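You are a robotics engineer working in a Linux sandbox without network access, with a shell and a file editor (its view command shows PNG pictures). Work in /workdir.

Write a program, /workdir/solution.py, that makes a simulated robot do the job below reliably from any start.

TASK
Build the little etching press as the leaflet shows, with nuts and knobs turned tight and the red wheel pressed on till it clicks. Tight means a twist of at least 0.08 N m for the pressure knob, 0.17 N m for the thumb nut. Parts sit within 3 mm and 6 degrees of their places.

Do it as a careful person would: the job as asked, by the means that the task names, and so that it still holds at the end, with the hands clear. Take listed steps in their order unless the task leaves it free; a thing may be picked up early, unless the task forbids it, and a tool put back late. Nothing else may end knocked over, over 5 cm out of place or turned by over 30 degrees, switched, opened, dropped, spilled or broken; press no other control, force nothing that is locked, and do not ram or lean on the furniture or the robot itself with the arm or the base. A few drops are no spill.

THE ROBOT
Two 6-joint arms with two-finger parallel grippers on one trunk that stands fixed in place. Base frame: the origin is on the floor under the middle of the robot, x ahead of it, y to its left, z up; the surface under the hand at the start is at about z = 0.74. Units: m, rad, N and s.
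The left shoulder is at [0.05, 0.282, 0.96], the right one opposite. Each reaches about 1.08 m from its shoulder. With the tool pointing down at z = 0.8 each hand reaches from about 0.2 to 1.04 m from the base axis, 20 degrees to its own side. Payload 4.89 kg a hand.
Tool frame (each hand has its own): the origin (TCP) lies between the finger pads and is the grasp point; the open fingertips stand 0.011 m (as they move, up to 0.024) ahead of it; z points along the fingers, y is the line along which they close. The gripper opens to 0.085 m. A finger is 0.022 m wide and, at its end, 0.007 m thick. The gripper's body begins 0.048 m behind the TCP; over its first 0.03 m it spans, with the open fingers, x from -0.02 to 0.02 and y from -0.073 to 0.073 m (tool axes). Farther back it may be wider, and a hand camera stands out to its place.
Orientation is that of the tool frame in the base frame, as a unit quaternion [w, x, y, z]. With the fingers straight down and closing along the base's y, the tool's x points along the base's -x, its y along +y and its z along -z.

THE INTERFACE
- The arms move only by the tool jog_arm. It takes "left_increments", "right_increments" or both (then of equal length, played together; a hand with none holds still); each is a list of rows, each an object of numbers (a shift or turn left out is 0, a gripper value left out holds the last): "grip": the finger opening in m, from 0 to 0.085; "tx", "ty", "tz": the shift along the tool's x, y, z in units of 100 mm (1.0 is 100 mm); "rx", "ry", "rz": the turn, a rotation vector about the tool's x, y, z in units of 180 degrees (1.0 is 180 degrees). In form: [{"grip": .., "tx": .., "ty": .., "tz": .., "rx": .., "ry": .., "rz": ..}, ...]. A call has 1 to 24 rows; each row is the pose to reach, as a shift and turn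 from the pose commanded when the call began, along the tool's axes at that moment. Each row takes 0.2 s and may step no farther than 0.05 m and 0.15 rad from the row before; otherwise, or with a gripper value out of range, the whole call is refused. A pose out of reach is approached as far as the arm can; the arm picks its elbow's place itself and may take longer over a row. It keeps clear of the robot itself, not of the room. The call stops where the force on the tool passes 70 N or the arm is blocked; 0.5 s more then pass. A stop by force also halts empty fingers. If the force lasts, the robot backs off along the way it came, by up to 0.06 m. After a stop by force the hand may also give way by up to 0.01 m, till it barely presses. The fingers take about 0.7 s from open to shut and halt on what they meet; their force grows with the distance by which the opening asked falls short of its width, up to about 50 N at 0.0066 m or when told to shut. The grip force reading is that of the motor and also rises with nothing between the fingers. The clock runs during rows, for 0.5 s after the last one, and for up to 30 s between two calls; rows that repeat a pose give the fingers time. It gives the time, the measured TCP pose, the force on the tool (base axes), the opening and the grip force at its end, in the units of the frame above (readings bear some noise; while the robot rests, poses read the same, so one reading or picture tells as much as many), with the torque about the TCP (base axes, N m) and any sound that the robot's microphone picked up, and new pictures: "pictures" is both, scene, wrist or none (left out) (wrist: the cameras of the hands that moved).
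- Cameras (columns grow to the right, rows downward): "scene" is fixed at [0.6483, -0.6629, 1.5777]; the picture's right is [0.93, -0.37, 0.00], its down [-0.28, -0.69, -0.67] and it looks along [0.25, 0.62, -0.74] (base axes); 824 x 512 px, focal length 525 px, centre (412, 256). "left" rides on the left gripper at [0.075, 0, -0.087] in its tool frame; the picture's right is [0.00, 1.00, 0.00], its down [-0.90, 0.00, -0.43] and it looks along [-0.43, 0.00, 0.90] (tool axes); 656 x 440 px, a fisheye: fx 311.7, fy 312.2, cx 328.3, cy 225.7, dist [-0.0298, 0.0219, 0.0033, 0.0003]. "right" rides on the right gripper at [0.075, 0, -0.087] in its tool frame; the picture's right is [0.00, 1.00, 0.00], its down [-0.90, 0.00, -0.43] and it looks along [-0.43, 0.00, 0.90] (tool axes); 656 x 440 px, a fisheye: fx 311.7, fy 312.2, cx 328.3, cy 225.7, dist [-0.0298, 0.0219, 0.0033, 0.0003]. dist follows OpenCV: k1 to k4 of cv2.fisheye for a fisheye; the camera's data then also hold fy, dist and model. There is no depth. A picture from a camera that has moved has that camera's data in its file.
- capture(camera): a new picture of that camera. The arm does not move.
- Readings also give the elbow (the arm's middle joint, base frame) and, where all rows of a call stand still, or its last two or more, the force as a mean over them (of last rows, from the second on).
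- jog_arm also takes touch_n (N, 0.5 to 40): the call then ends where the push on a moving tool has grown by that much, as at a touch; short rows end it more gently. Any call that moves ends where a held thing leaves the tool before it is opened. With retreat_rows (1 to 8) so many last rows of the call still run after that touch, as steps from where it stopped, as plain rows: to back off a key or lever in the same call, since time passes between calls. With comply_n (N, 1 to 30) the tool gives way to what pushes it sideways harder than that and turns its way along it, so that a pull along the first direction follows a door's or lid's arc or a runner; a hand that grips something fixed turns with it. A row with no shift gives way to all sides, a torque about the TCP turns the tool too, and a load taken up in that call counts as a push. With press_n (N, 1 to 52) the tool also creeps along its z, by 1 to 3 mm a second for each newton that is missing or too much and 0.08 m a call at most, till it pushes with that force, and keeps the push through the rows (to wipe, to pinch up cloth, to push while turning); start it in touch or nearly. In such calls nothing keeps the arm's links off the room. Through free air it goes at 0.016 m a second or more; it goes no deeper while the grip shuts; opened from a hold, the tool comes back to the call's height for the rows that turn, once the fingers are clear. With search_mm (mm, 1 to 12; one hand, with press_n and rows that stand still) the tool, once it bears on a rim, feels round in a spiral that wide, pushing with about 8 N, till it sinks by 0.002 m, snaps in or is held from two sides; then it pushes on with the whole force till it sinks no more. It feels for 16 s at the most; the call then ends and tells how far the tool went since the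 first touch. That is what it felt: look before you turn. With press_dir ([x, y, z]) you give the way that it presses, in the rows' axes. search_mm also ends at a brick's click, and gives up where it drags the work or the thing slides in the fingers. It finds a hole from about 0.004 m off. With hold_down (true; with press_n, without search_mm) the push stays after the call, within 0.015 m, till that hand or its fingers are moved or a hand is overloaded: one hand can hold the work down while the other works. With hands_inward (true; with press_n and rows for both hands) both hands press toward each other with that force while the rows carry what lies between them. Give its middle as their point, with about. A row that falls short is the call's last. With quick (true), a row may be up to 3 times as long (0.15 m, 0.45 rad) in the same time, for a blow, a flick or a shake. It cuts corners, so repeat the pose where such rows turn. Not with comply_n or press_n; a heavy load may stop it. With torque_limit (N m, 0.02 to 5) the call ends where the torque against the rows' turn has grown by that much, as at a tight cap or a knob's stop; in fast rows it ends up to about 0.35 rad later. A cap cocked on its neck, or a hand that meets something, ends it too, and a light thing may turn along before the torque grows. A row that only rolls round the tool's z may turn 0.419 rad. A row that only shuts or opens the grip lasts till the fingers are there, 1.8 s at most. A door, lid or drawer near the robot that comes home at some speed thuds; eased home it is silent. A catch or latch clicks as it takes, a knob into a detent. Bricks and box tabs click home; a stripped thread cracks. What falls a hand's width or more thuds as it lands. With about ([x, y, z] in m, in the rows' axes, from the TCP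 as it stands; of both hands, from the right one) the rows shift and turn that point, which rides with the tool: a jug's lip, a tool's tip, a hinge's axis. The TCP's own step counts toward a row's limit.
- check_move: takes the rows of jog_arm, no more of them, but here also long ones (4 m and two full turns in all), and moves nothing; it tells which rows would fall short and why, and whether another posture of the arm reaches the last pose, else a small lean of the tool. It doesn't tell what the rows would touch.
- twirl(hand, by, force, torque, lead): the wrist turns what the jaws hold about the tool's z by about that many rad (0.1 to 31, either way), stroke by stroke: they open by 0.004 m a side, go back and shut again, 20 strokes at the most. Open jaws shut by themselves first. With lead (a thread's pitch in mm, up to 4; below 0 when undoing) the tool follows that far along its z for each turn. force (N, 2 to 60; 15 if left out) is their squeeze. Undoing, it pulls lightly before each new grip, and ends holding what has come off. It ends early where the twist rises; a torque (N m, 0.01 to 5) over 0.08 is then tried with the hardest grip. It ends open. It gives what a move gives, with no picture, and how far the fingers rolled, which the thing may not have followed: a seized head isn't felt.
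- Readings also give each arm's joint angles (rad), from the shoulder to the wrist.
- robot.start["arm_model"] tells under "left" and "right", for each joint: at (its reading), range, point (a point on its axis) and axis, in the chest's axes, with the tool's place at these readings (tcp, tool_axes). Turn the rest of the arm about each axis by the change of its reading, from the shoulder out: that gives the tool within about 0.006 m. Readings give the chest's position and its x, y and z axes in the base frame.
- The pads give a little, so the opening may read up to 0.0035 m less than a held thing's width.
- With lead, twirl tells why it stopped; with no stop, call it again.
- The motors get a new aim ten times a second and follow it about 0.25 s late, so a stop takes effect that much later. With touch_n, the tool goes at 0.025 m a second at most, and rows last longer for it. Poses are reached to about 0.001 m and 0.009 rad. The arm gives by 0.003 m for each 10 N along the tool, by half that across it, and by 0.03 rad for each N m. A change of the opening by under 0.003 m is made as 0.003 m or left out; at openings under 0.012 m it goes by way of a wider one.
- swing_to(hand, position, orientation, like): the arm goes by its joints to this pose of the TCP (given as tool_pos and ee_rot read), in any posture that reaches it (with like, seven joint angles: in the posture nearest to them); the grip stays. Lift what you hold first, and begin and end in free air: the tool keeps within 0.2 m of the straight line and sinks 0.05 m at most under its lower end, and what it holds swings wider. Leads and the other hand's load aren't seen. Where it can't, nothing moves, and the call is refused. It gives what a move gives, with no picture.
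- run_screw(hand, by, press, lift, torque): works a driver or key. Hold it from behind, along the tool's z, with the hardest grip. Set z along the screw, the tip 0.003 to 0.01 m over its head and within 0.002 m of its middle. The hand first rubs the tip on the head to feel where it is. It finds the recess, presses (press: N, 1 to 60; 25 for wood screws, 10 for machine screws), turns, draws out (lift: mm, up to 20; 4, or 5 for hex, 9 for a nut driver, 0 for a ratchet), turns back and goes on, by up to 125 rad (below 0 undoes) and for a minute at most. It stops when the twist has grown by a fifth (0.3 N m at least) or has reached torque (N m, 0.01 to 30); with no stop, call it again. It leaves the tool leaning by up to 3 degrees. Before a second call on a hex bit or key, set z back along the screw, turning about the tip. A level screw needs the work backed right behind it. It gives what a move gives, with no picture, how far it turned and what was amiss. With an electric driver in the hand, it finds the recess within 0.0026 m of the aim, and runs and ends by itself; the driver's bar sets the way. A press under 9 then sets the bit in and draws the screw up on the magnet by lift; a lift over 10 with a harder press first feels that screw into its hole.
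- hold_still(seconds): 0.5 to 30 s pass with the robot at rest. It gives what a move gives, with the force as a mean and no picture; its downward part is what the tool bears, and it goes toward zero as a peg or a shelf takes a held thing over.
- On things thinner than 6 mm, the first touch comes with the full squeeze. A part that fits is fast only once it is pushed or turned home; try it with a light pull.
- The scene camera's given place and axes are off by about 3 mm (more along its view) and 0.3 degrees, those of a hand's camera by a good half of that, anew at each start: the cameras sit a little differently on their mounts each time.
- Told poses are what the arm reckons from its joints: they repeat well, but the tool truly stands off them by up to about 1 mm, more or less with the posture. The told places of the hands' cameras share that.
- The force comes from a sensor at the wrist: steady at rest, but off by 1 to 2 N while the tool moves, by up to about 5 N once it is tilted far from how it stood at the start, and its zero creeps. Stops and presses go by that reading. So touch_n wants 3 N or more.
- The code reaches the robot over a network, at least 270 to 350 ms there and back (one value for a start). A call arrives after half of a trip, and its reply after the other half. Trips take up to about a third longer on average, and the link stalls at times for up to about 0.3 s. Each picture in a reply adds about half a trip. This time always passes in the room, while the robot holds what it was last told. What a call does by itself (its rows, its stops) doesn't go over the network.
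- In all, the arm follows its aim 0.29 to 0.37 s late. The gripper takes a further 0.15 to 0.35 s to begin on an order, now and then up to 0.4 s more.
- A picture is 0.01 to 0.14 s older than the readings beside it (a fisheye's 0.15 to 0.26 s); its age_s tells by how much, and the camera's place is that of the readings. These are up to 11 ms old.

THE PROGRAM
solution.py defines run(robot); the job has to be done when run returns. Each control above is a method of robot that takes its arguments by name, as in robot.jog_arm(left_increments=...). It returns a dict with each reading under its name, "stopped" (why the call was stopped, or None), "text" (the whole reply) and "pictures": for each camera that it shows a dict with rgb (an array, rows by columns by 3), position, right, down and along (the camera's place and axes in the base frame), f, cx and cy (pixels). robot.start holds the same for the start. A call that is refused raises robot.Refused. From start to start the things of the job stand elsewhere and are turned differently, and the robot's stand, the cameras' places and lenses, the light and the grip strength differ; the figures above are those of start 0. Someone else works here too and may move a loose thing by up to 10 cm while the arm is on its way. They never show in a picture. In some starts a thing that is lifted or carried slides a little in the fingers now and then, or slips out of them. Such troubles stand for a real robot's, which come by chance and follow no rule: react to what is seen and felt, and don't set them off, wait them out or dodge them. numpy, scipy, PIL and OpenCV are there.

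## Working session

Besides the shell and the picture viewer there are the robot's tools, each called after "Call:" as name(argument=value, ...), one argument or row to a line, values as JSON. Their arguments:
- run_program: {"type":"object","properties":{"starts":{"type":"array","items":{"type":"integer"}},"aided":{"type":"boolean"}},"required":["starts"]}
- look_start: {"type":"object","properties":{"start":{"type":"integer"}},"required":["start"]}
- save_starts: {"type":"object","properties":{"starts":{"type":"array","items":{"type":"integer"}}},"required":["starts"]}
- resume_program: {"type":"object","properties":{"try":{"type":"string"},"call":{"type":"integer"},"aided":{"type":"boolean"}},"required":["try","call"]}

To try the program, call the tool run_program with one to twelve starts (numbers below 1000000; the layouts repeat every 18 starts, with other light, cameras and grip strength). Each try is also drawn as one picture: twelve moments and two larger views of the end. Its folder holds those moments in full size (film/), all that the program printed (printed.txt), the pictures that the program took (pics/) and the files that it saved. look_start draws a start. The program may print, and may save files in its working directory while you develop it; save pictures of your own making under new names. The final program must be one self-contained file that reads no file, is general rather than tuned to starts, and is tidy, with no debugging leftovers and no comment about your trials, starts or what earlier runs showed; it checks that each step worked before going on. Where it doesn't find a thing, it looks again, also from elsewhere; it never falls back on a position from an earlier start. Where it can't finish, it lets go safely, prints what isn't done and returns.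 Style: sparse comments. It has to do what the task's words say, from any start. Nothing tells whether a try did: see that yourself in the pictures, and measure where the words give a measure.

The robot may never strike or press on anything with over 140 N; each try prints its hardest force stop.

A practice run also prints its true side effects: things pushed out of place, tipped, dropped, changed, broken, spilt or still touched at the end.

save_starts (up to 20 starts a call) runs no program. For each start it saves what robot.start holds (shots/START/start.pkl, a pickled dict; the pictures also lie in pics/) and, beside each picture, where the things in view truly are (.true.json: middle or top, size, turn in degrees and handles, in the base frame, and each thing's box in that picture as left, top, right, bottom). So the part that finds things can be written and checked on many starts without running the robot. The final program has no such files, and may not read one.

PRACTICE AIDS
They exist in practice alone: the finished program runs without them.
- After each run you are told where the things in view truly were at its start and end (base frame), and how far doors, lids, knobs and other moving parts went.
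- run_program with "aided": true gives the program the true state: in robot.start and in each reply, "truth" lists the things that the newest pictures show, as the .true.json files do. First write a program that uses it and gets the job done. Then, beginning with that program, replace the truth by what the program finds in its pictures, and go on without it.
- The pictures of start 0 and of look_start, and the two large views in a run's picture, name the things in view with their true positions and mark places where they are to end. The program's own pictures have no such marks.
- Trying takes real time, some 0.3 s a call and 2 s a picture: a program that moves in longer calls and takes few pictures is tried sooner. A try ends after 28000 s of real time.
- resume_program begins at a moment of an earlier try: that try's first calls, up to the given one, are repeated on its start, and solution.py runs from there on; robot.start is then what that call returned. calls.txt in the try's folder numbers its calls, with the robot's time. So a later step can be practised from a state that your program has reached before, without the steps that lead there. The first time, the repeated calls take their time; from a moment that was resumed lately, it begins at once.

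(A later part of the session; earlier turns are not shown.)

Call:
run_program(
  starts=[120,121,122,123,124,125,126,127,128,129],
)

```text
start 120: the program ran to its end; ended at 1614 s after 495 calls; force stops 0; side effects: none; picture: runs/040_start120/film.png
truly, at the start (base frame, m): drive roller middle [0.906, -0.211, 0.765], turned -90.0 degrees; top roller middle [0.915, -0.281, 0.765], turned -90.0 degrees; press bed middle [0.867, 0.23, 0.761], turned -90.0 degrees; grey press felt middle [0.778, 0.23, 0.759], turned -90.0 degrees; cream press felt middle [0.693, 0.23, 0.759], turned -90.0 degrees; side frame middle [0.95, 0.295, 0.809], turned -90.0 degrees; bearing block middle [0.709, 0.069, 0.76], turned -147.0 degrees; bridge bar middle [0.649, -0.115, 0.755], turned -48.0 degrees; side frame middle [0.95, 0.16, 0.809], turned -90.0 degrees; bearing block middle [0.73, 0.017, 0.76], turned -100.0 degrees; bridge bar middle [0.763, -0.39, 0.755], turned 111.0 degrees; thumb nut middle [0.689, -0.003, 0.755], turned 104.0 degrees; thumb nut middle [0.644, -0.272, 0.755], turned 32.0 degrees; thumb nut middle [0.844, -0.409, 0.755], turned -176.0 degrees; thumb nut middle [0.755, -0.125, 0.755], turned -170.0 degrees; pressure knob middle [0.72, -0.199, 0.759], turned -168.0 degrees
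truly, at the end (base frame, m): drive roller middle [0.839, -0.04, 0.795], turned -90.0 degrees; top roller middle [0.846, -0.041, 0.845], turned -90.0 degrees; press bed middle [0.847, -0.039, 0.815], turned -90.0 degrees; grey press felt middle [0.846, -0.038, 0.821], turned -90.0 degrees; cream press felt middle [0.847, -0.04, 0.826], turned -90.0 degrees; side frame middle [0.801, -0.04, 0.821], turned -90.0 degrees; bearing block middle [0.892, -0.04, 0.862], turned -90.0 degrees; bridge bar middle [0.892, -0.041, 0.886], turned 90.0 degrees; side frame middle [0.892, -0.04, 0.821], turned -90.0 degrees; bearing block middle [0.802, -0.04, 0.862], turned -90.0 degrees; bridge bar middle [0.801, -0.041, 0.886], turned -90.0 degrees; thumb nut middle [0.801, -0.08, 0.899], turned 86.0 degrees; thumb nut middle [0.891, 0.0, 0.899], turned 69.0 degrees; thumb nut middle [0.801, 0.0, 0.899], turned -136.0 degrees; thumb nut middle [0.891, -0.08, 0.899], turned -164.0 degrees; pressure knob middle [0.892, -0.041, 0.898], turned 152.0 degrees
[495] The press is built.
[495] cpu 179 time 1613.6

start 121: the program ran to its end; ended at 1709 s after 530 calls; force stops 0; side effects: none; picture: runs/040_start121/film.png
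truly, at the start (base frame, m): drive roller middle [0.906, -0.061, 0.765], turned -90.0 degrees; top roller middle [0.915, -0.131, 0.765], turned -90.0 degrees; press bed middle [0.867, 0.38, 0.761], turned -90.0 degrees; grey press felt middle [0.778, 0.38, 0.759], turned -90.0 degrees; cream press felt middle [0.693, 0.38, 0.759], turned -90.0 degrees; side frame middle [0.95, 0.445, 0.809], turned -90.0 degrees; bearing block middle [0.649, 0.131, 0.76], turned -51.0 degrees; bridge bar middle [0.744, 0.122, 0.755], turned 82.0 degrees; side frame middle [0.95, 0.31, 0.809], turned -90.0 degrees; bearing block middle [0.629, -0.116, 0.753], turned 162.0 degrees; bridge bar middle [0.803, -0.218, 0.755], turned -90.0 degrees; thumb nut middle [0.631, -0.045, 0.749], turned -129.0 degrees; thumb nut middle [0.848, -0.228, 0.755], turned 61.0 degrees; thumb nut middle [0.749, -0.09, 0.755], turned -76.0 degrees; thumb nut middle [0.71, -0.143, 0.755], turned -118.0 degrees; pressure knob middle [0.708, 0.045, 0.759], turned 142.0 degrees
truly, at the end (base frame, m): drive roller middle [0.837, 0.111, 0.795], turned -91.0 degrees; top roller middle [0.845, 0.11, 0.845], turned -90.0 degrees; press bed middle [0.845, 0.11, 0.815], turned -90.0 degrees; grey press felt middle [0.845, 0.111, 0.821], turned -91.0 degrees; cream press felt middle [0.845, 0.111, 0.826], turned -90.0 degrees; side frame middle [0.799, 0.111, 0.821], turned 90.0 degrees; bearing block middle [0.89, 0.111, 0.862], turned -90.0 degrees; bridge bar middle [0.89, 0.111, 0.886], turned -90.0 degrees; side frame middle [0.89, 0.111, 0.821], turned -90.0 degrees; bearing block middle [0.8, 0.111, 0.862], turned 90.0 degrees; bridge bar middle [0.8, 0.11, 0.886], turned -90.0 degrees; thumb nut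 middle [0.8, 0.151, 0.899], turned -77.0 degrees; thumb nut middle [0.8, 0.071, 0.899], turned 100.0 degrees; thumb nut middle [0.89, 0.15, 0.899], turned -62.0 degrees; thumb nut middle [0.89, 0.07, 0.899], turned -43.0 degrees; pressure knob middle [0.89, 0.111, 0.898], turned -147.0 degrees
[76] press bed: the left arm was stopped in row 3 (left hand): the held thing left the tool; the commanded pose is now the measured one
[102] press bed: the left arm was stopped in row 3 (left hand): the held thing left the tool; the commanded pose is now the measured one
[530] The press is built.
[530] cpu 283 time 1708.7

start 122: the program ran to its end; ended at 1716 s after 548 calls; force stops 0; side effects: none; picture: runs/040_start122/film.png
truly, at the start (base frame, m): drive roller middle [0.906, -0.061, 0.765], turned -90.0 degrees; top roller middle [0.915, -0.131, 0.765], turned -90.0 degrees; press bed middle [0.867, 0.38, 0.761], turned -90.0 degrees; grey press felt middle [0.778, 0.38, 0.759], turned -90.0 degrees; cream press felt middle [0.693, 0.38, 0.759], turned -90.0 degrees; side frame middle [0.95, 0.445, 0.809], turned -90.0 degrees; bearing block middle [0.641, 0.027, 0.76], turned -179.0 degrees; bridge bar middle [0.759, -0.047, 0.755], turned 10.0 degrees; side frame middle [0.95, 0.31, 0.809], turned -90.0 degrees; bearing block middle [0.749, 0.028, 0.76], turned 143.0 degrees; bridge bar middle [0.797, -0.176, 0.755], turned 25.0 degrees; thumb nut middle [0.837, 0.244, 0.755], turned -54.0 degrees; thumb nut middle [0.696, 0.002, 0.755], turned 70.0 degrees; thumb nut middle [0.842, -0.248, 0.755], turned -150.0 degrees; thumb nut middle [0.749, -0.236, 0.755], turned -90.0 degrees; pressure knob middle [0.734, 0.114, 0.759],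 turned -82.0 degrees
truly, at the end (base frame, m): drive roller middle [0.838, 0.111, 0.795], turned -90.0 degrees; top roller middle [0.845, 0.11, 0.845], turned -90.0 degrees; press bed middle [0.846, 0.112, 0.815], turned -90.0 degrees; grey press felt middle [0.846, 0.111, 0.821], turned -90.0 degrees; cream press felt middle [0.847, 0.111, 0.826], turned -90.0 degrees; side frame middle [0.8, 0.111, 0.821], turned 90.0 degrees; bearing block middle [0.801, 0.111, 0.862], turned 90.0 degrees; bridge bar middle [0.891, 0.111, 0.886], turned -90.0 degrees; side frame middle [0.891, 0.111, 0.821], turned -90.0 degrees; bearing block middle [0.891, 0.111, 0.862], turned 90.0 degrees; bridge bar middle [0.801, 0.11, 0.886], turned 90.0 degrees; thumb nut middle [0.891, 0.07, 0.899], turned -2.0 degrees; thumb nut middle [0.891, 0.15, 0.899], turned 91.0 degrees; thumb nut middle [0.801, 0.071, 0.899], turned -129.0 degrees; thumb nut middle [0.801, 0.151, 0.899], turned -57.0 degrees; pressure knob middle [0.801, 0.11, 0.898], turned -127.0 degrees
[92] press bed: the fingers met something on their way to it
[548] The press is built.
[548] cpu 274 time 1715.5

start 123: the program ran to its end; ended at 1695 s after 527 calls; force stops 0; side effects: none; picture: runs/040_start123/film.png
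truly, at the start (base frame, m): drive roller middle [0.906, -0.161, 0.765], turned -90.0 degrees; top roller middle [0.915, -0.231, 0.765], turned -90.0 degrees; press bed middle [0.867, 0.28, 0.761], turned -90.0 degrees; grey press felt middle [0.778, 0.28, 0.759], turned -90.0 degrees; cream press felt middle [0.693, 0.28, 0.759], turned -90.0 degrees; side frame middle [0.95, 0.345, 0.809], turned -90.0 degrees; bearing block middle [0.65, -0.071, 0.76], turned -72.0 degrees; bridge bar middle [0.729, -0.047, 0.755], turned -105.0 degrees; side frame middle [0.95, 0.21, 0.809], turned -90.0 degrees; bearing block middle [0.76, 0.091, 0.76], turned 172.0 degrees; bridge bar middle [0.796, -0.36, 0.755], turned 105.0 degrees; thumb nut middle [0.761, 0.151, 0.755], turned -171.0 degrees; thumb nut middle [0.813, -0.204, 0.755], turned -98.0 degrees; thumb nut middle [0.851, -0.308, 0.755], turned -37.0 degrees; thumb nut middle [0.658, -0.021, 0.755], turned -113.0 degrees; pressure knob middle [0.638, 0.048, 0.755], turned 131.0 degrees
truly, at the end (base frame, m): drive roller middle [0.837, 0.009, 0.795], turned -90.0 degrees; top roller middle [0.845, 0.009, 0.845], turned -90.0 degrees; press bed middle [0.846, 0.01, 0.815], turned -90.0 degrees; grey press felt middle [0.845, 0.01, 0.821], turned -90.0 degrees; cream press felt middle [0.846, 0.01, 0.826], turned -90.0 degrees; side frame middle [0.8, 0.01, 0.821], turned -90.0 degrees; bearing block middle [0.8, 0.01, 0.862], turned -90.0 degrees; bridge bar middle [0.801, 0.01, 0.886], turned -90.0 degrees; side frame middle [0.89, 0.01, 0.821], turned -90.0 degrees; bearing block middle [0.89, 0.01, 0.862], turned 90.0 degrees; bridge bar middle [0.89, 0.009, 0.886], turned 90.0 degrees; thumb nut middle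 [0.801, 0.05, 0.899], turned -167.0 degrees; thumb nut middle [0.89, -0.03, 0.899], turned -84.0 degrees; thumb nut middle [0.8, -0.03, 0.899], turned -21.0 degrees; thumb nut middle [0.891, 0.05, 0.899], turned -89.0 degrees; pressure knob middle [0.801, 0.01, 0.898], turned -4.0 degrees
[153] bridge bar: it is not where it was
[527] The press is built.
[527] cpu 223 time 1694.8

start 124: the program ran to its end; ended at 1572 s after 494 calls; force stops 0; side effects: none; picture: runs/040_start124/film.png
truly, at the start (base frame, m): drive roller middle [0.906, -0.211, 0.765], turned -90.0 degrees; top roller middle [0.915, -0.281, 0.765], turned -90.0 degrees; press bed middle [0.867, 0.23, 0.761], turned -90.0 degrees; grey press felt middle [0.778, 0.23, 0.759], turned -90.0 degrees; cream press felt middle [0.693, 0.23, 0.759], turned -90.0 degrees; side frame middle [0.95, 0.295, 0.809], turned -90.0 degrees; bearing block middle [0.796, -0.241, 0.76], turned 137.0 degrees; bridge bar middle [0.703, 0.05, 0.755], turned -179.0 degrees; side frame middle [0.95, 0.16, 0.809], turned -90.0 degrees; bearing block middle [0.879, -0.389, 0.76], turned -172.0 degrees; bridge bar middle [0.823, -0.357, 0.755], turned 75.0 degrees; thumb nut middle [0.658, -0.39, 0.755], turned -124.0 degrees; thumb nut middle [0.694, -0.153, 0.755], turned -98.0 degrees; thumb nut middle [0.735, -0.082, 0.755], turned 25.0 degrees; thumb nut middle [0.743, -0.314, 0.755], turned 10.0 degrees; pressure knob middle [0.69, -0.33, 0.774], turned -90.0 degrees
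truly, at the end (base frame, m): drive roller middle [0.838, -0.041, 0.795], turned -90.0 degrees; top roller middle [0.846, -0.041, 0.845], turned -90.0 degrees; press bed middle [0.846, -0.039, 0.815], turned -90.0 degrees; grey press felt middle [0.847, -0.04, 0.821], turned -91.0 degrees; cream press felt middle [0.847, -0.041, 0.826], turned -90.0 degrees; side frame middle [0.8, -0.041, 0.821], turned -90.0 degrees; bearing block middle [0.8, -0.041, 0.862], turned -90.0 degrees; bridge bar middle [0.891, -0.04, 0.886], turned -90.0 degrees; side frame middle [0.891, -0.041, 0.821], turned -90.0 degrees; bearing block middle [0.891, -0.041, 0.862], turned -90.0 degrees; bridge bar middle [0.801, -0.041, 0.886], turned 90.0 degrees; thumb nut middle [0.801, -0.08, 0.899], turned -103.0 degrees; thumb nut middle [0.801, 0.0, 0.899], turned -94.0 degrees; thumb nut middle [0.891, -0.08, 0.899], turned 28.0 degrees; thumb nut middle [0.891, 0.0, 0.899], turned 29.0 degrees; pressure knob middle [0.891, -0.04, 0.898], turned -75.0 degrees
[494] The press is built.
[494] cpu 172 time 1572.2

start 125: the program ran to its end; ended at 1711 s after 525 calls; force stops 0; side effects: none; picture: runs/040_start125/film.png
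truly, at the start (base frame, m): drive roller middle [0.906, -0.161, 0.765], turned -90.0 degrees; top roller middle [0.915, -0.231, 0.765], turned -90.0 degrees; press bed middle [0.867, 0.28, 0.761], turned -90.0 degrees; grey press felt middle [0.778, 0.28, 0.759], turned -90.0 degrees; cream press felt middle [0.693, 0.28, 0.759], turned -90.0 degrees; side frame middle [0.95, 0.345, 0.809], turned -90.0 degrees; bearing block middle [0.708, 0.07, 0.76], turned 130.0 degrees; bridge bar middle [0.807, -0.216, 0.755], turned -75.0 degrees; side frame middle [0.95, 0.21, 0.809], turned -90.0 degrees; bearing block middle [0.697, -0.043, 0.76], turned 31.0 degrees; bridge bar middle [0.836, -0.298, 0.755], turned 5.0 degrees; thumb nut middle [0.748, -0.11, 0.755], turned 105.0 degrees; thumb nut middle [0.853, -0.354, 0.755], turned -167.0 degrees; thumb nut middle [0.786, -0.343, 0.755], turned -25.0 degrees; thumb nut middle [0.642, -0.307, 0.755], turned -32.0 degrees; pressure knob middle [0.68, -0.123, 0.759], turned -119.0 degrees
truly, at the end (base frame, m): drive roller middle [0.837, 0.01, 0.795], turned -90.0 degrees; top roller middle [0.844, 0.01, 0.845], turned -90.0 degrees; press bed middle [0.845, 0.011, 0.815], turned -90.0 degrees; grey press felt middle [0.846, 0.012, 0.821], turned -90.0 degrees; cream press felt middle [0.845, 0.011, 0.826], turned -90.0 degrees; side frame middle [0.799, 0.01, 0.821], turned -90.0 degrees; bearing block middle [0.89, 0.011, 0.862], turned 90.0 degrees; bridge bar middle [0.8, 0.01, 0.886], turned 90.0 degrees; side frame middle [0.89, 0.011, 0.821], turned -90.0 degrees; bearing block middle [0.799, 0.01, 0.862], turned 90.0 degrees; bridge bar middle [0.889, 0.01, 0.886], turned 90.0 degrees; thumb nut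 middle [0.89, -0.03, 0.899], turned 110.0 degrees; thumb nut middle [0.8, -0.03, 0.899], turned -152.0 degrees; thumb nut middle [0.799, 0.05, 0.899], turned 12.0 degrees; thumb nut middle [0.889, 0.05, 0.899], turned -33.0 degrees; pressure knob middle [0.889, 0.01, 0.898], turned -157.0 degrees
[331] thumb nut: it is not where it was
[525] The press is built.
[525] cpu 217 time 1710.7

start 126: the program ran to its end; ended at 1898 s after 566 calls; force stops 0; side effects: none; picture: runs/040_start126/film.png
truly, at the start (base frame, m): drive roller middle [0.906, -0.111, 0.765], turned -90.0 degrees; top roller middle [0.915, -0.181, 0.765], turned -90.0 degrees; press bed middle [0.867, 0.33, 0.761], turned -90.0 degrees; grey press felt middle [0.778, 0.33, 0.759], turned -90.0 degrees; cream press felt middle [0.693, 0.33, 0.759], turned -90.0 degrees; side frame middle [0.95, 0.395, 0.809], turned -90.0 degrees; bearing block middle [0.745, -0.048, 0.76], turned 136.0 degrees; bridge bar middle [0.818, -0.132, 0.755], turned 93.0 degrees; side frame middle [0.95, 0.26, 0.809], turned -90.0 degrees; bearing block middle [0.707, 0.101, 0.76], turned 94.0 degrees; bridge bar middle [0.782, -0.307, 0.755], turned 95.0 degrees; thumb nut middle [0.631, 0.046, 0.749], turned -87.0 degrees; thumb nut middle [0.67, -0.113, 0.755], turned 125.0 degrees; thumb nut middle [0.749, -0.224, 0.755], turned -90.0 degrees; thumb nut middle [0.843, -0.231, 0.755], turned -8.0 degrees; pressure knob middle [0.69, -0.23, 0.774], turned -90.0 degrees
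truly, at the end (base frame, m): drive roller middle [0.838, 0.061, 0.795], turned -90.0 degrees; top roller middle [0.845, 0.06, 0.845], turned -90.0 degrees; press bed middle [0.846, 0.061, 0.815], turned 90.0 degrees; grey press felt middle [0.845, 0.062, 0.821], turned 90.0 degrees; cream press felt middle [0.845, 0.061, 0.826], turned -90.0 degrees; side frame middle [0.8, 0.061, 0.821], turned 90.0 degrees; bearing block middle [0.89, 0.061, 0.862], turned 90.0 degrees; bridge bar middle [0.89, 0.061, 0.886], turned 90.0 degrees; side frame middle [0.891, 0.061, 0.821], turned -90.0 degrees; bearing block middle [0.8, 0.061, 0.862], turned 90.0 degrees; bridge bar middle [0.801, 0.061, 0.886], turned -90.0 degrees; thumb nut middle [0.8, 0.021, 0.899], turned -26.0 degrees; thumb nut middle [0.89, 0.101, 0.899], turned 146.0 degrees; thumb nut middle [0.89, 0.021, 0.899], turned -73.0 degrees; thumb nut middle [0.8, 0.101, 0.899], turned 24.0 degrees; pressure knob middle [0.89, 0.061, 0.898], turned -75.0 degrees
[65] press bed: the left arm was stopped in row 8 (left hand): the held thing left the tool; the commanded pose is now the measured one
[176] bridge bar: it is not where it was
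[232] thumb nut: the left arm was stopped in row 3 (left hand): the held thing left the tool; the commanded pose is now the measured one
[566] The press is built.
[566] cpu 312 time 1897.6

start 127: the program ran to its end; ended at 1654 s after 535 calls; force stops 0; side effects: none; picture: runs/040_start127/film.png
truly, at the start (base frame, m): drive roller middle [0.906, -0.211, 0.765], turned -90.0 degrees; top roller middle [0.915, -0.281, 0.765], turned -90.0 degrees; press bed middle [0.867, 0.23, 0.761], turned -90.0 degrees; grey press felt middle [0.778, 0.23, 0.759], turned -90.0 degrees; cream press felt middle [0.693, 0.23, 0.759], turned -90.0 degrees; side frame middle [0.95, 0.295, 0.809], turned -90.0 degrees; bearing block middle [0.699, -0.097, 0.76], turned -158.0 degrees; bridge bar middle [0.803, -0.23, 0.755], turned -90.0 degrees; side frame middle [0.95, 0.16, 0.809], turned -90.0 degrees; bearing block middle [0.718, -0.221, 0.76], turned 94.0 degrees; bridge bar middle [0.708, -0.168, 0.755], turned 1.0 degrees; thumb nut middle [0.643, -0.068, 0.755], turned -176.0 degrees; thumb nut middle [0.73, -0.322, 0.755], turned -17.0 degrees; thumb nut middle [0.641, -0.374, 0.755], turned -51.0 degrees; thumb nut middle [0.641, -0.309, 0.755], turned -15.0 degrees; pressure knob middle [0.788, -0.376, 0.759], turned -135.0 degrees
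truly, at the end (base frame, m): drive roller middle [0.839, -0.04, 0.795], turned -90.0 degrees; top roller middle [0.847, -0.04, 0.845], turned -90.0 degrees; press bed middle [0.847, -0.039, 0.815], turned -90.0 degrees; grey press felt middle [0.847, -0.039, 0.821], turned -90.0 degrees; cream press felt middle [0.848, -0.04, 0.826], turned -89.0 degrees; side frame middle [0.802, -0.039, 0.821], turned -90.0 degrees; bearing block middle [0.892, -0.04, 0.862], turned -90.0 degrees; bridge bar middle [0.802, -0.04, 0.886], turned -90.0 degrees; side frame middle [0.892, -0.04, 0.821], turned -90.0 degrees; bearing block middle [0.802, -0.039, 0.862], turned 90.0 degrees; bridge bar middle [0.892, -0.04, 0.886], turned 90.0 degrees; thumb nut middle [0.892, -0.08, 0.899], turned -172.0 degrees; thumb nut middle [0.802, 0.0, 0.899], turned -5.0 degrees; thumb nut middle [0.892, 0.0, 0.899], turned 12.0 degrees; thumb nut middle [0.802, -0.08, 0.899], turned -5.0 degrees; pressure knob middle [0.802, -0.04, 0.898], turned -172.0 degrees
[535] The press is built.
[535] cpu 166 time 1653.6

start 128: the program ran to its end; ended at 1639 s after 526 calls; force stops 0; side effects: none; picture: runs/040_start128/film.png
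truly, at the start (base frame, m): drive roller middle [0.906, -0.111, 0.765], turned -90.0 degrees; top roller middle [0.915, -0.181, 0.765], turned -90.0 degrees; press bed middle [0.867, 0.33, 0.761], turned -90.0 degrees; grey press felt middle [0.778, 0.33, 0.759], turned -90.0 degrees; cream press felt middle [0.693, 0.33, 0.759], turned -90.0 degrees; side frame middle [0.95, 0.395, 0.809], turned -90.0 degrees; bearing block middle [0.672, 0.09, 0.76], turned -62.0 degrees; bridge bar middle [0.798, -0.109, 0.755], turned -74.0 degrees; side frame middle [0.95, 0.26, 0.809], turned -90.0 degrees; bearing block middle [0.852, -0.24, 0.76], turned 5.0 degrees; bridge bar middle [0.779, -0.307, 0.755], turned -104.0 degrees; thumb nut middle [0.658, -0.177, 0.755], turned -105.0 degrees; thumb nut middle [0.855, -0.294, 0.755], turned 146.0 degrees; thumb nut middle [0.644, 0.005, 0.755], turned -161.0 degrees; thumb nut middle [0.701, -0.03, 0.755], turned -177.0 degrees; pressure knob middle [0.723, 0.032, 0.759], turned -62.0 degrees
truly, at the end (base frame, m): drive roller middle [0.837, 0.062, 0.795], turned -90.0 degrees; top roller middle [0.845, 0.061, 0.845], turned -90.0 degrees; press bed middle [0.846, 0.061, 0.815], turned -90.0 degrees; grey press felt middle [0.845, 0.063, 0.821], turned 90.0 degrees; cream press felt middle [0.844, 0.062, 0.826], turned -90.0 degrees; side frame middle [0.8, 0.062, 0.821], turned 90.0 degrees; bearing block middle [0.89, 0.062, 0.862], turned -90.0 degrees; bridge bar middle [0.89, 0.062, 0.886], turned -90.0 degrees; side frame middle [0.89, 0.062, 0.821], turned -90.0 degrees; bearing block middle [0.8, 0.062, 0.862], turned 90.0 degrees; bridge bar middle [0.8, 0.061, 0.886], turned -90.0 degrees; thumb nut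 middle [0.8, 0.101, 0.899], turned -58.0 degrees; thumb nut middle [0.8, 0.021, 0.899], turned 161.0 degrees; thumb nut middle [0.89, 0.102, 0.899], turned -169.0 degrees; thumb nut middle [0.89, 0.022, 0.899], turned -166.0 degrees; pressure knob middle [0.8, 0.061, 0.898], turned -119.0 degrees
[526] The press is built.
[526] cpu 167 time 1638.6

start 129: the program ran to its end; ended at 1907 s after 572 calls; force stops 0; side effects: none; picture: runs/040_start129/film.png
truly, at the start (base frame, m): drive roller middle [0.906, -0.061, 0.765], turned -90.0 degrees; top roller middle [0.915, -0.131, 0.765], turned -90.0 degrees; press bed middle [0.867, 0.38, 0.761], turned -90.0 degrees; grey press felt middle [0.778, 0.38, 0.759], turned -90.0 degrees; cream press felt middle [0.693, 0.38, 0.759], turned -90.0 degrees; side frame middle [0.95, 0.445, 0.809], turned -90.0 degrees; bearing block middle [0.675, 0.169, 0.76], turned -94.0 degrees; bridge bar middle [0.803, -0.08, 0.755], turned -90.0 degrees; side frame middle [0.95, 0.31, 0.809], turned -90.0 degrees; bearing block middle [0.617, -0.038, 0.751], turned 90.0 degrees; bridge bar middle [0.826, -0.258, 0.755], turned -32.0 degrees; thumb nut middle [0.671, 0.106, 0.755], turned -179.0 degrees; thumb nut middle [0.728, 0.044, 0.755], turned 25.0 degrees; thumb nut middle [0.699, -0.112, 0.755], turned 163.0 degrees; thumb nut middle [0.751, -0.005, 0.755], turned -24.0 degrees; pressure knob middle [0.647, -0.145, 0.757], turned 159.0 degrees
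truly, at the end (base frame, m): drive roller middle [0.837, 0.11, 0.795], turned -90.0 degrees; top roller middle [0.845, 0.11, 0.845], turned -90.0 degrees; press bed middle [0.845, 0.109, 0.815], turned -90.0 degrees; grey press felt middle [0.845, 0.11, 0.821], turned -90.0 degrees; cream press felt middle [0.845, 0.11, 0.826], turned -90.0 degrees; side frame middle [0.8, 0.11, 0.821], turned 91.0 degrees; bearing block middle [0.89, 0.11, 0.862], turned -90.0 degrees; bridge bar middle [0.889, 0.111, 0.886], turned -90.0 degrees; side frame middle [0.89, 0.11, 0.821], turned -90.0 degrees; bearing block middle [0.8, 0.11, 0.862], turned 91.0 degrees; bridge bar middle [0.8, 0.111, 0.886], turned 90.0 degrees; thumb nut middle [0.89, 0.07, 0.899], turned -172.0 degrees; thumb nut middle [0.8, 0.15, 0.899], turned 28.0 degrees; thumb nut middle [0.89, 0.15, 0.899], turned -166.0 degrees; thumb nut middle [0.8, 0.07, 0.899], turned -42.0 degrees; pressure knob middle [0.8, 0.111, 0.898], turned -154.0 degrees
[144] bearing block: the left arm was stopped in row 7 (left hand): the held thing left the tool; the commanded pose is now the measured one
[391] thumb nut: it is not where it was
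[572] The press is built.
[572] cpu 265 time 1907.0
```

```bash
cd /workdir/work; for r in 120 121 122 123 124 125 126 127 128 129; do f=../runs/040_start$r/log.txt; echo "$r stock: $(grep -c stock $f) searched: $(grep -c searched $f) aside: $(grep -c aside $f) squared: $(grep -c squared $f) lost: $(grep -c 'press lost' $f) crash: $(grep -c CRASH $f) letgo: $(grep 'let go' $f | awk '{printf "%s ", $5}') push: $(grep pushed $f | tail -1 | awk '{print $4, $NF}')"; done; awk '/step 3$/,/step 4$/' ../runs/040_start122/log.txt | cut -c1-160; awk '/step 3$/,/step 4$/' ../runs/040_start126/log.txt | cut -c1-160; ls ../runs/040_start120/film
```

```text
120 stock: 1 searched: 2 aside: 0 squared: 0 lost: 0 crash: 0 letgo: 0.27 0.27 0.28 0.31 0.45 0.42  push: 34 snap
121 stock: 3 searched: 1 aside: 1 squared: 0 lost: 0 crash: 0 letgo: 0.32 0.38 0.34 0.31 0.28 0.51  push: 28 snap
122 stock: 2 searched: 2 aside: 1 squared: 0 lost: 0 crash: 0 letgo: 0.30 0.27 0.34 0.32 0.39 0.58  push: 34 snap
123 stock: 2 searched: 3 aside: 0 squared: 0 lost: 0 crash: 0 letgo: 0.24 0.34 0.29 0.33 0.23 0.60  push: 34 snap
124 stock: 1 searched: 2 aside: 0 squared: 0 lost: 0 crash: 0 letgo: 0.35 0.37 0.31 0.30 0.41 0.53  push: 40 snap
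125 stock: 2 searched: 2 aside: 0 squared: 0 lost: 0 crash: 0 letgo: 0.28 0.29 0.33 0.30 0.45 0.42  push: 34 snap
126 stock: 4 searched: 1 aside: 0 squared: 0 lost: 0 crash: 0 letgo: 0.23 0.31 0.33 0.30 0.30 0.50 0.30  push: 28 snap
127 stock: 1 searched: 3 aside: 0 squared: 0 lost: 0 crash: 0 letgo: 0.33 0.27 0.30 0.28 0.03 0.01 0.29 0.33  push: 34 snap
128 stock: 1 searched: 2 aside: 0 squared: 0 lost: 0 crash: 0 letgo: 0.26 0.34 0.34 0.28 0.50 0.46  push: 28 snap
129 stock: 4 searched: 2 aside: 4 squared: 0 lost: 0 crash: 0 letgo: 0.34 0.35 0.34 0.35 0.50 0.30  push: 28 snap
[75 273s] step 3
[75 273s] plan press bed 2.80 left [15, 15] [  0.   -68.36  20.56] [72, 70]
[76 283s] hover press bed 0.62 [ 0.64 -0.32  0.  ] 0.06
[79 289s] closed 55.90 56.00 [-0.93 -0.12 -0.75] [-0.5  0.3  1.5]
[81 296s] held 0.71 0.71 [-0.5  -0.06  0.55] [ 0.05  0.16 -0.23]
[81 296s] press 0.55 [ 0.6   0.08 -0.32] [-0.06 -0.05  0.  ] [ 0.62 -0.26  0.  ]
[83 303s] lowered None [ 0.19  0.58 -1.02] [1.  1.  6.1] [ 0.29  0.15 -0.04]
[84 308s] wagged [ 0.2  -1.04  2.98] [ 1.7  -0.04  0.37] [1.4 0.2 5.7] [-0.07  0.07  0.05]
[87 311s] press 0.48 [-0.06 -0.21 -0.  ] [-0.12 -0.06  0.13] [ 0.91 -0.29  0.  ]
[87 311s] inspect 0.53 [ 0.51 -1.66  0.  ] 0.01
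[88 311s] perched 0.36 0.21 0.26
press bed: the fingers met something on their way to it
[92 318s] trouble
[112 375s] found bearing block 0.45 0.46 [-202.73  -83.61   -1.62] 1.74
[112 375s] stock 15 15 ['bearing block']
[112 375s] step 3
[112 375s] plan press bed 3.90 left [22, 22] [  0.   -70.62  21.91] [72, 70]
[114 416s] hover press bed 0.59 [0.48 0.3  0.  ] 0.09
[117 423s] closed 55.90 56.00 [0.03 0.26 0.22] [-1.3 -0.5  1.7]
[119 426s] held 0.68 0.68 [-0.46 -0.09  1.09] [-0.12 -0.04  0.2 ]
[119 426s] press 0.51 [-0.37  0.16  1.05] [-0.01  0.04 -0.04] [ 0.9  -0.42  0.  ]
[121 433s] lowered None [ 0.54  0.1  -2.78] [ 0.  -0.3  3.9] [0.26 0.07 0.01]
[122 438s] wagged [ 0.4  -0.75  1.02] [1.68 0.14 0.19] [-0.1  1.1  4.1] [-0.21  0.1   0.1 ]
[125 441s] press 0.44 [-0.32  0.32  0.81] [ 0.03 -0.02 -0.07] [ 0.72 -0.37  0.  ]
[125 441s] inspect 0.48 [ 0.61 -2.17  0.  ] 0.25
[126 441s] perched 0.83 0.55 0.59
[129 449s] closed 55.90 56.00 [ 0.38  0.31 -0.19] [-1.   0.6  1. ]
[132 453s] lowered None [ 0.38 -0.17  0.  ] [-0.3  1.1  6.6] [-0.45 -0.06  0.07]
[133 458s] wagged [ 0.88 -0.76  4.1 ] [1.62 0.01 0.25] [1.1 1.  5.7] [-0.25  0.08  0.14]
[136 462s] press 0.45 [0.06 0.05 0.68] [ 0.04  0.02 -0.01] [ 0.6  -0.23  0.  ]
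[136 462s] inspect 0.48 [ 1.05 -0.19  0.  ] 0.12
[137 462s] perched 0.84 0.55 0.58
[137 462s] step 4
[57 206s] step 3
[57 206s] plan press bed 2.83 left [15, 15] [  0.   -68.36  20.56] [72, 70]
[60 224s] hover press bed 0.67 [-0.25 -0.29  0.  ] 0.16
[63 230s] closed 56.00 56.00 [ 0.03 -0.12 -0.89] [ 0.5 -0.4  0.6]
press bed: the left arm was stopped in row 8 (left hand): the held thing left the tool; the commanded pose is now the measured one
[65 235s] trouble
[85 294s] found press bed 0.45 0.65 [ 23.37 270.29  -1.18] 0.00
[85 294s] found pressure knob 0.35 0.38 [-205.44 -370.45   -5.04] 98.51
[85 294s] stock 15 15 ['press bed', 'pressure knob']
[85 294s] step 3
[85 294s] plan press bed 3.04 left [15, 15] [ 0.   68.88 22.49] [72, 70]
[87 335s] hover press bed 0.65 [-0.45  1.47  0.  ] 0.04
[90 341s] closed 56.00 56.00 [-0.14 -0.36 -0.45] [-1.5 -1.2  0.7]
[93 355s] held 0.59 0.59 [-0.55 -0.01 -0.06] [-0.06  3.48 -0.16]
[93 355s] press 0.49 [0.06 0.23 0.98] [-0.04  0.03  0.15] [-0.07 -0.06  0.  ]
[95 362s] lowered None [ 0.94  0.07 -0.71] [1.1 0.9 4.4] [-0.62 -0.01 -0.05]
[96 367s] wagged [ 0.73 -0.55  2.39] [ 2.39  0.02 -0.12] [ 0.5 -0.6  4.7] [0.09 0.25 0.02]
[99 371s] press 0.52 [0.01 0.03 0.89] [-0.06  0.07  0.05] [-0.07 -0.    0.  ]
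[99 371s] inspect 0.48 [0.84 1.61 0.  ] 0.03
[100 371s] perched 0.77 0.48 0.48
[103 380s] closed 56.00 56.00 [ 0.04 -0.11 -0.16] [0.1 1.5 0.1]
[106 384s] lowered None [ 0.22 -0.09 -0.  ] [-0.1 -0.1  5.7] [ 0.06  0.22 -0.14]
[107 389s] wagged [ 0.27 -0.72  4.  ] [ 1.77 -0.16  0.27] [-2.1  2.1  7.4] [-0.4   0.04 -0.08]
[110 393s] press 0.51 [0.04 0.06 0.96] [-0.07  0.02  0.01] [-0.09 -0.01  0.  ]
[110 393s] inspect 0.49 [ 0.2  -0.44  0.  ] 0.53
[111 393s] perched 0.78 0.50 0.52
[111 393s] step 4
00_0s.png
01_38s.png
02_118s.png
03_177s.png
04_253s.png
05_355s.png
06_561s.png
07_770s.png
08_960s.png
09_1125s.png
10_1391s.png
11_1614s.png
```

```bash
cd /workdir; ls; cd work; python3 final.py; wc -l /workdir/solution.py
```

```text
pics
runs
shots
solution.py
src
start0
work
unused local outline others
unused local outline view
1943 lines
1943 /workdir/solution.py
```

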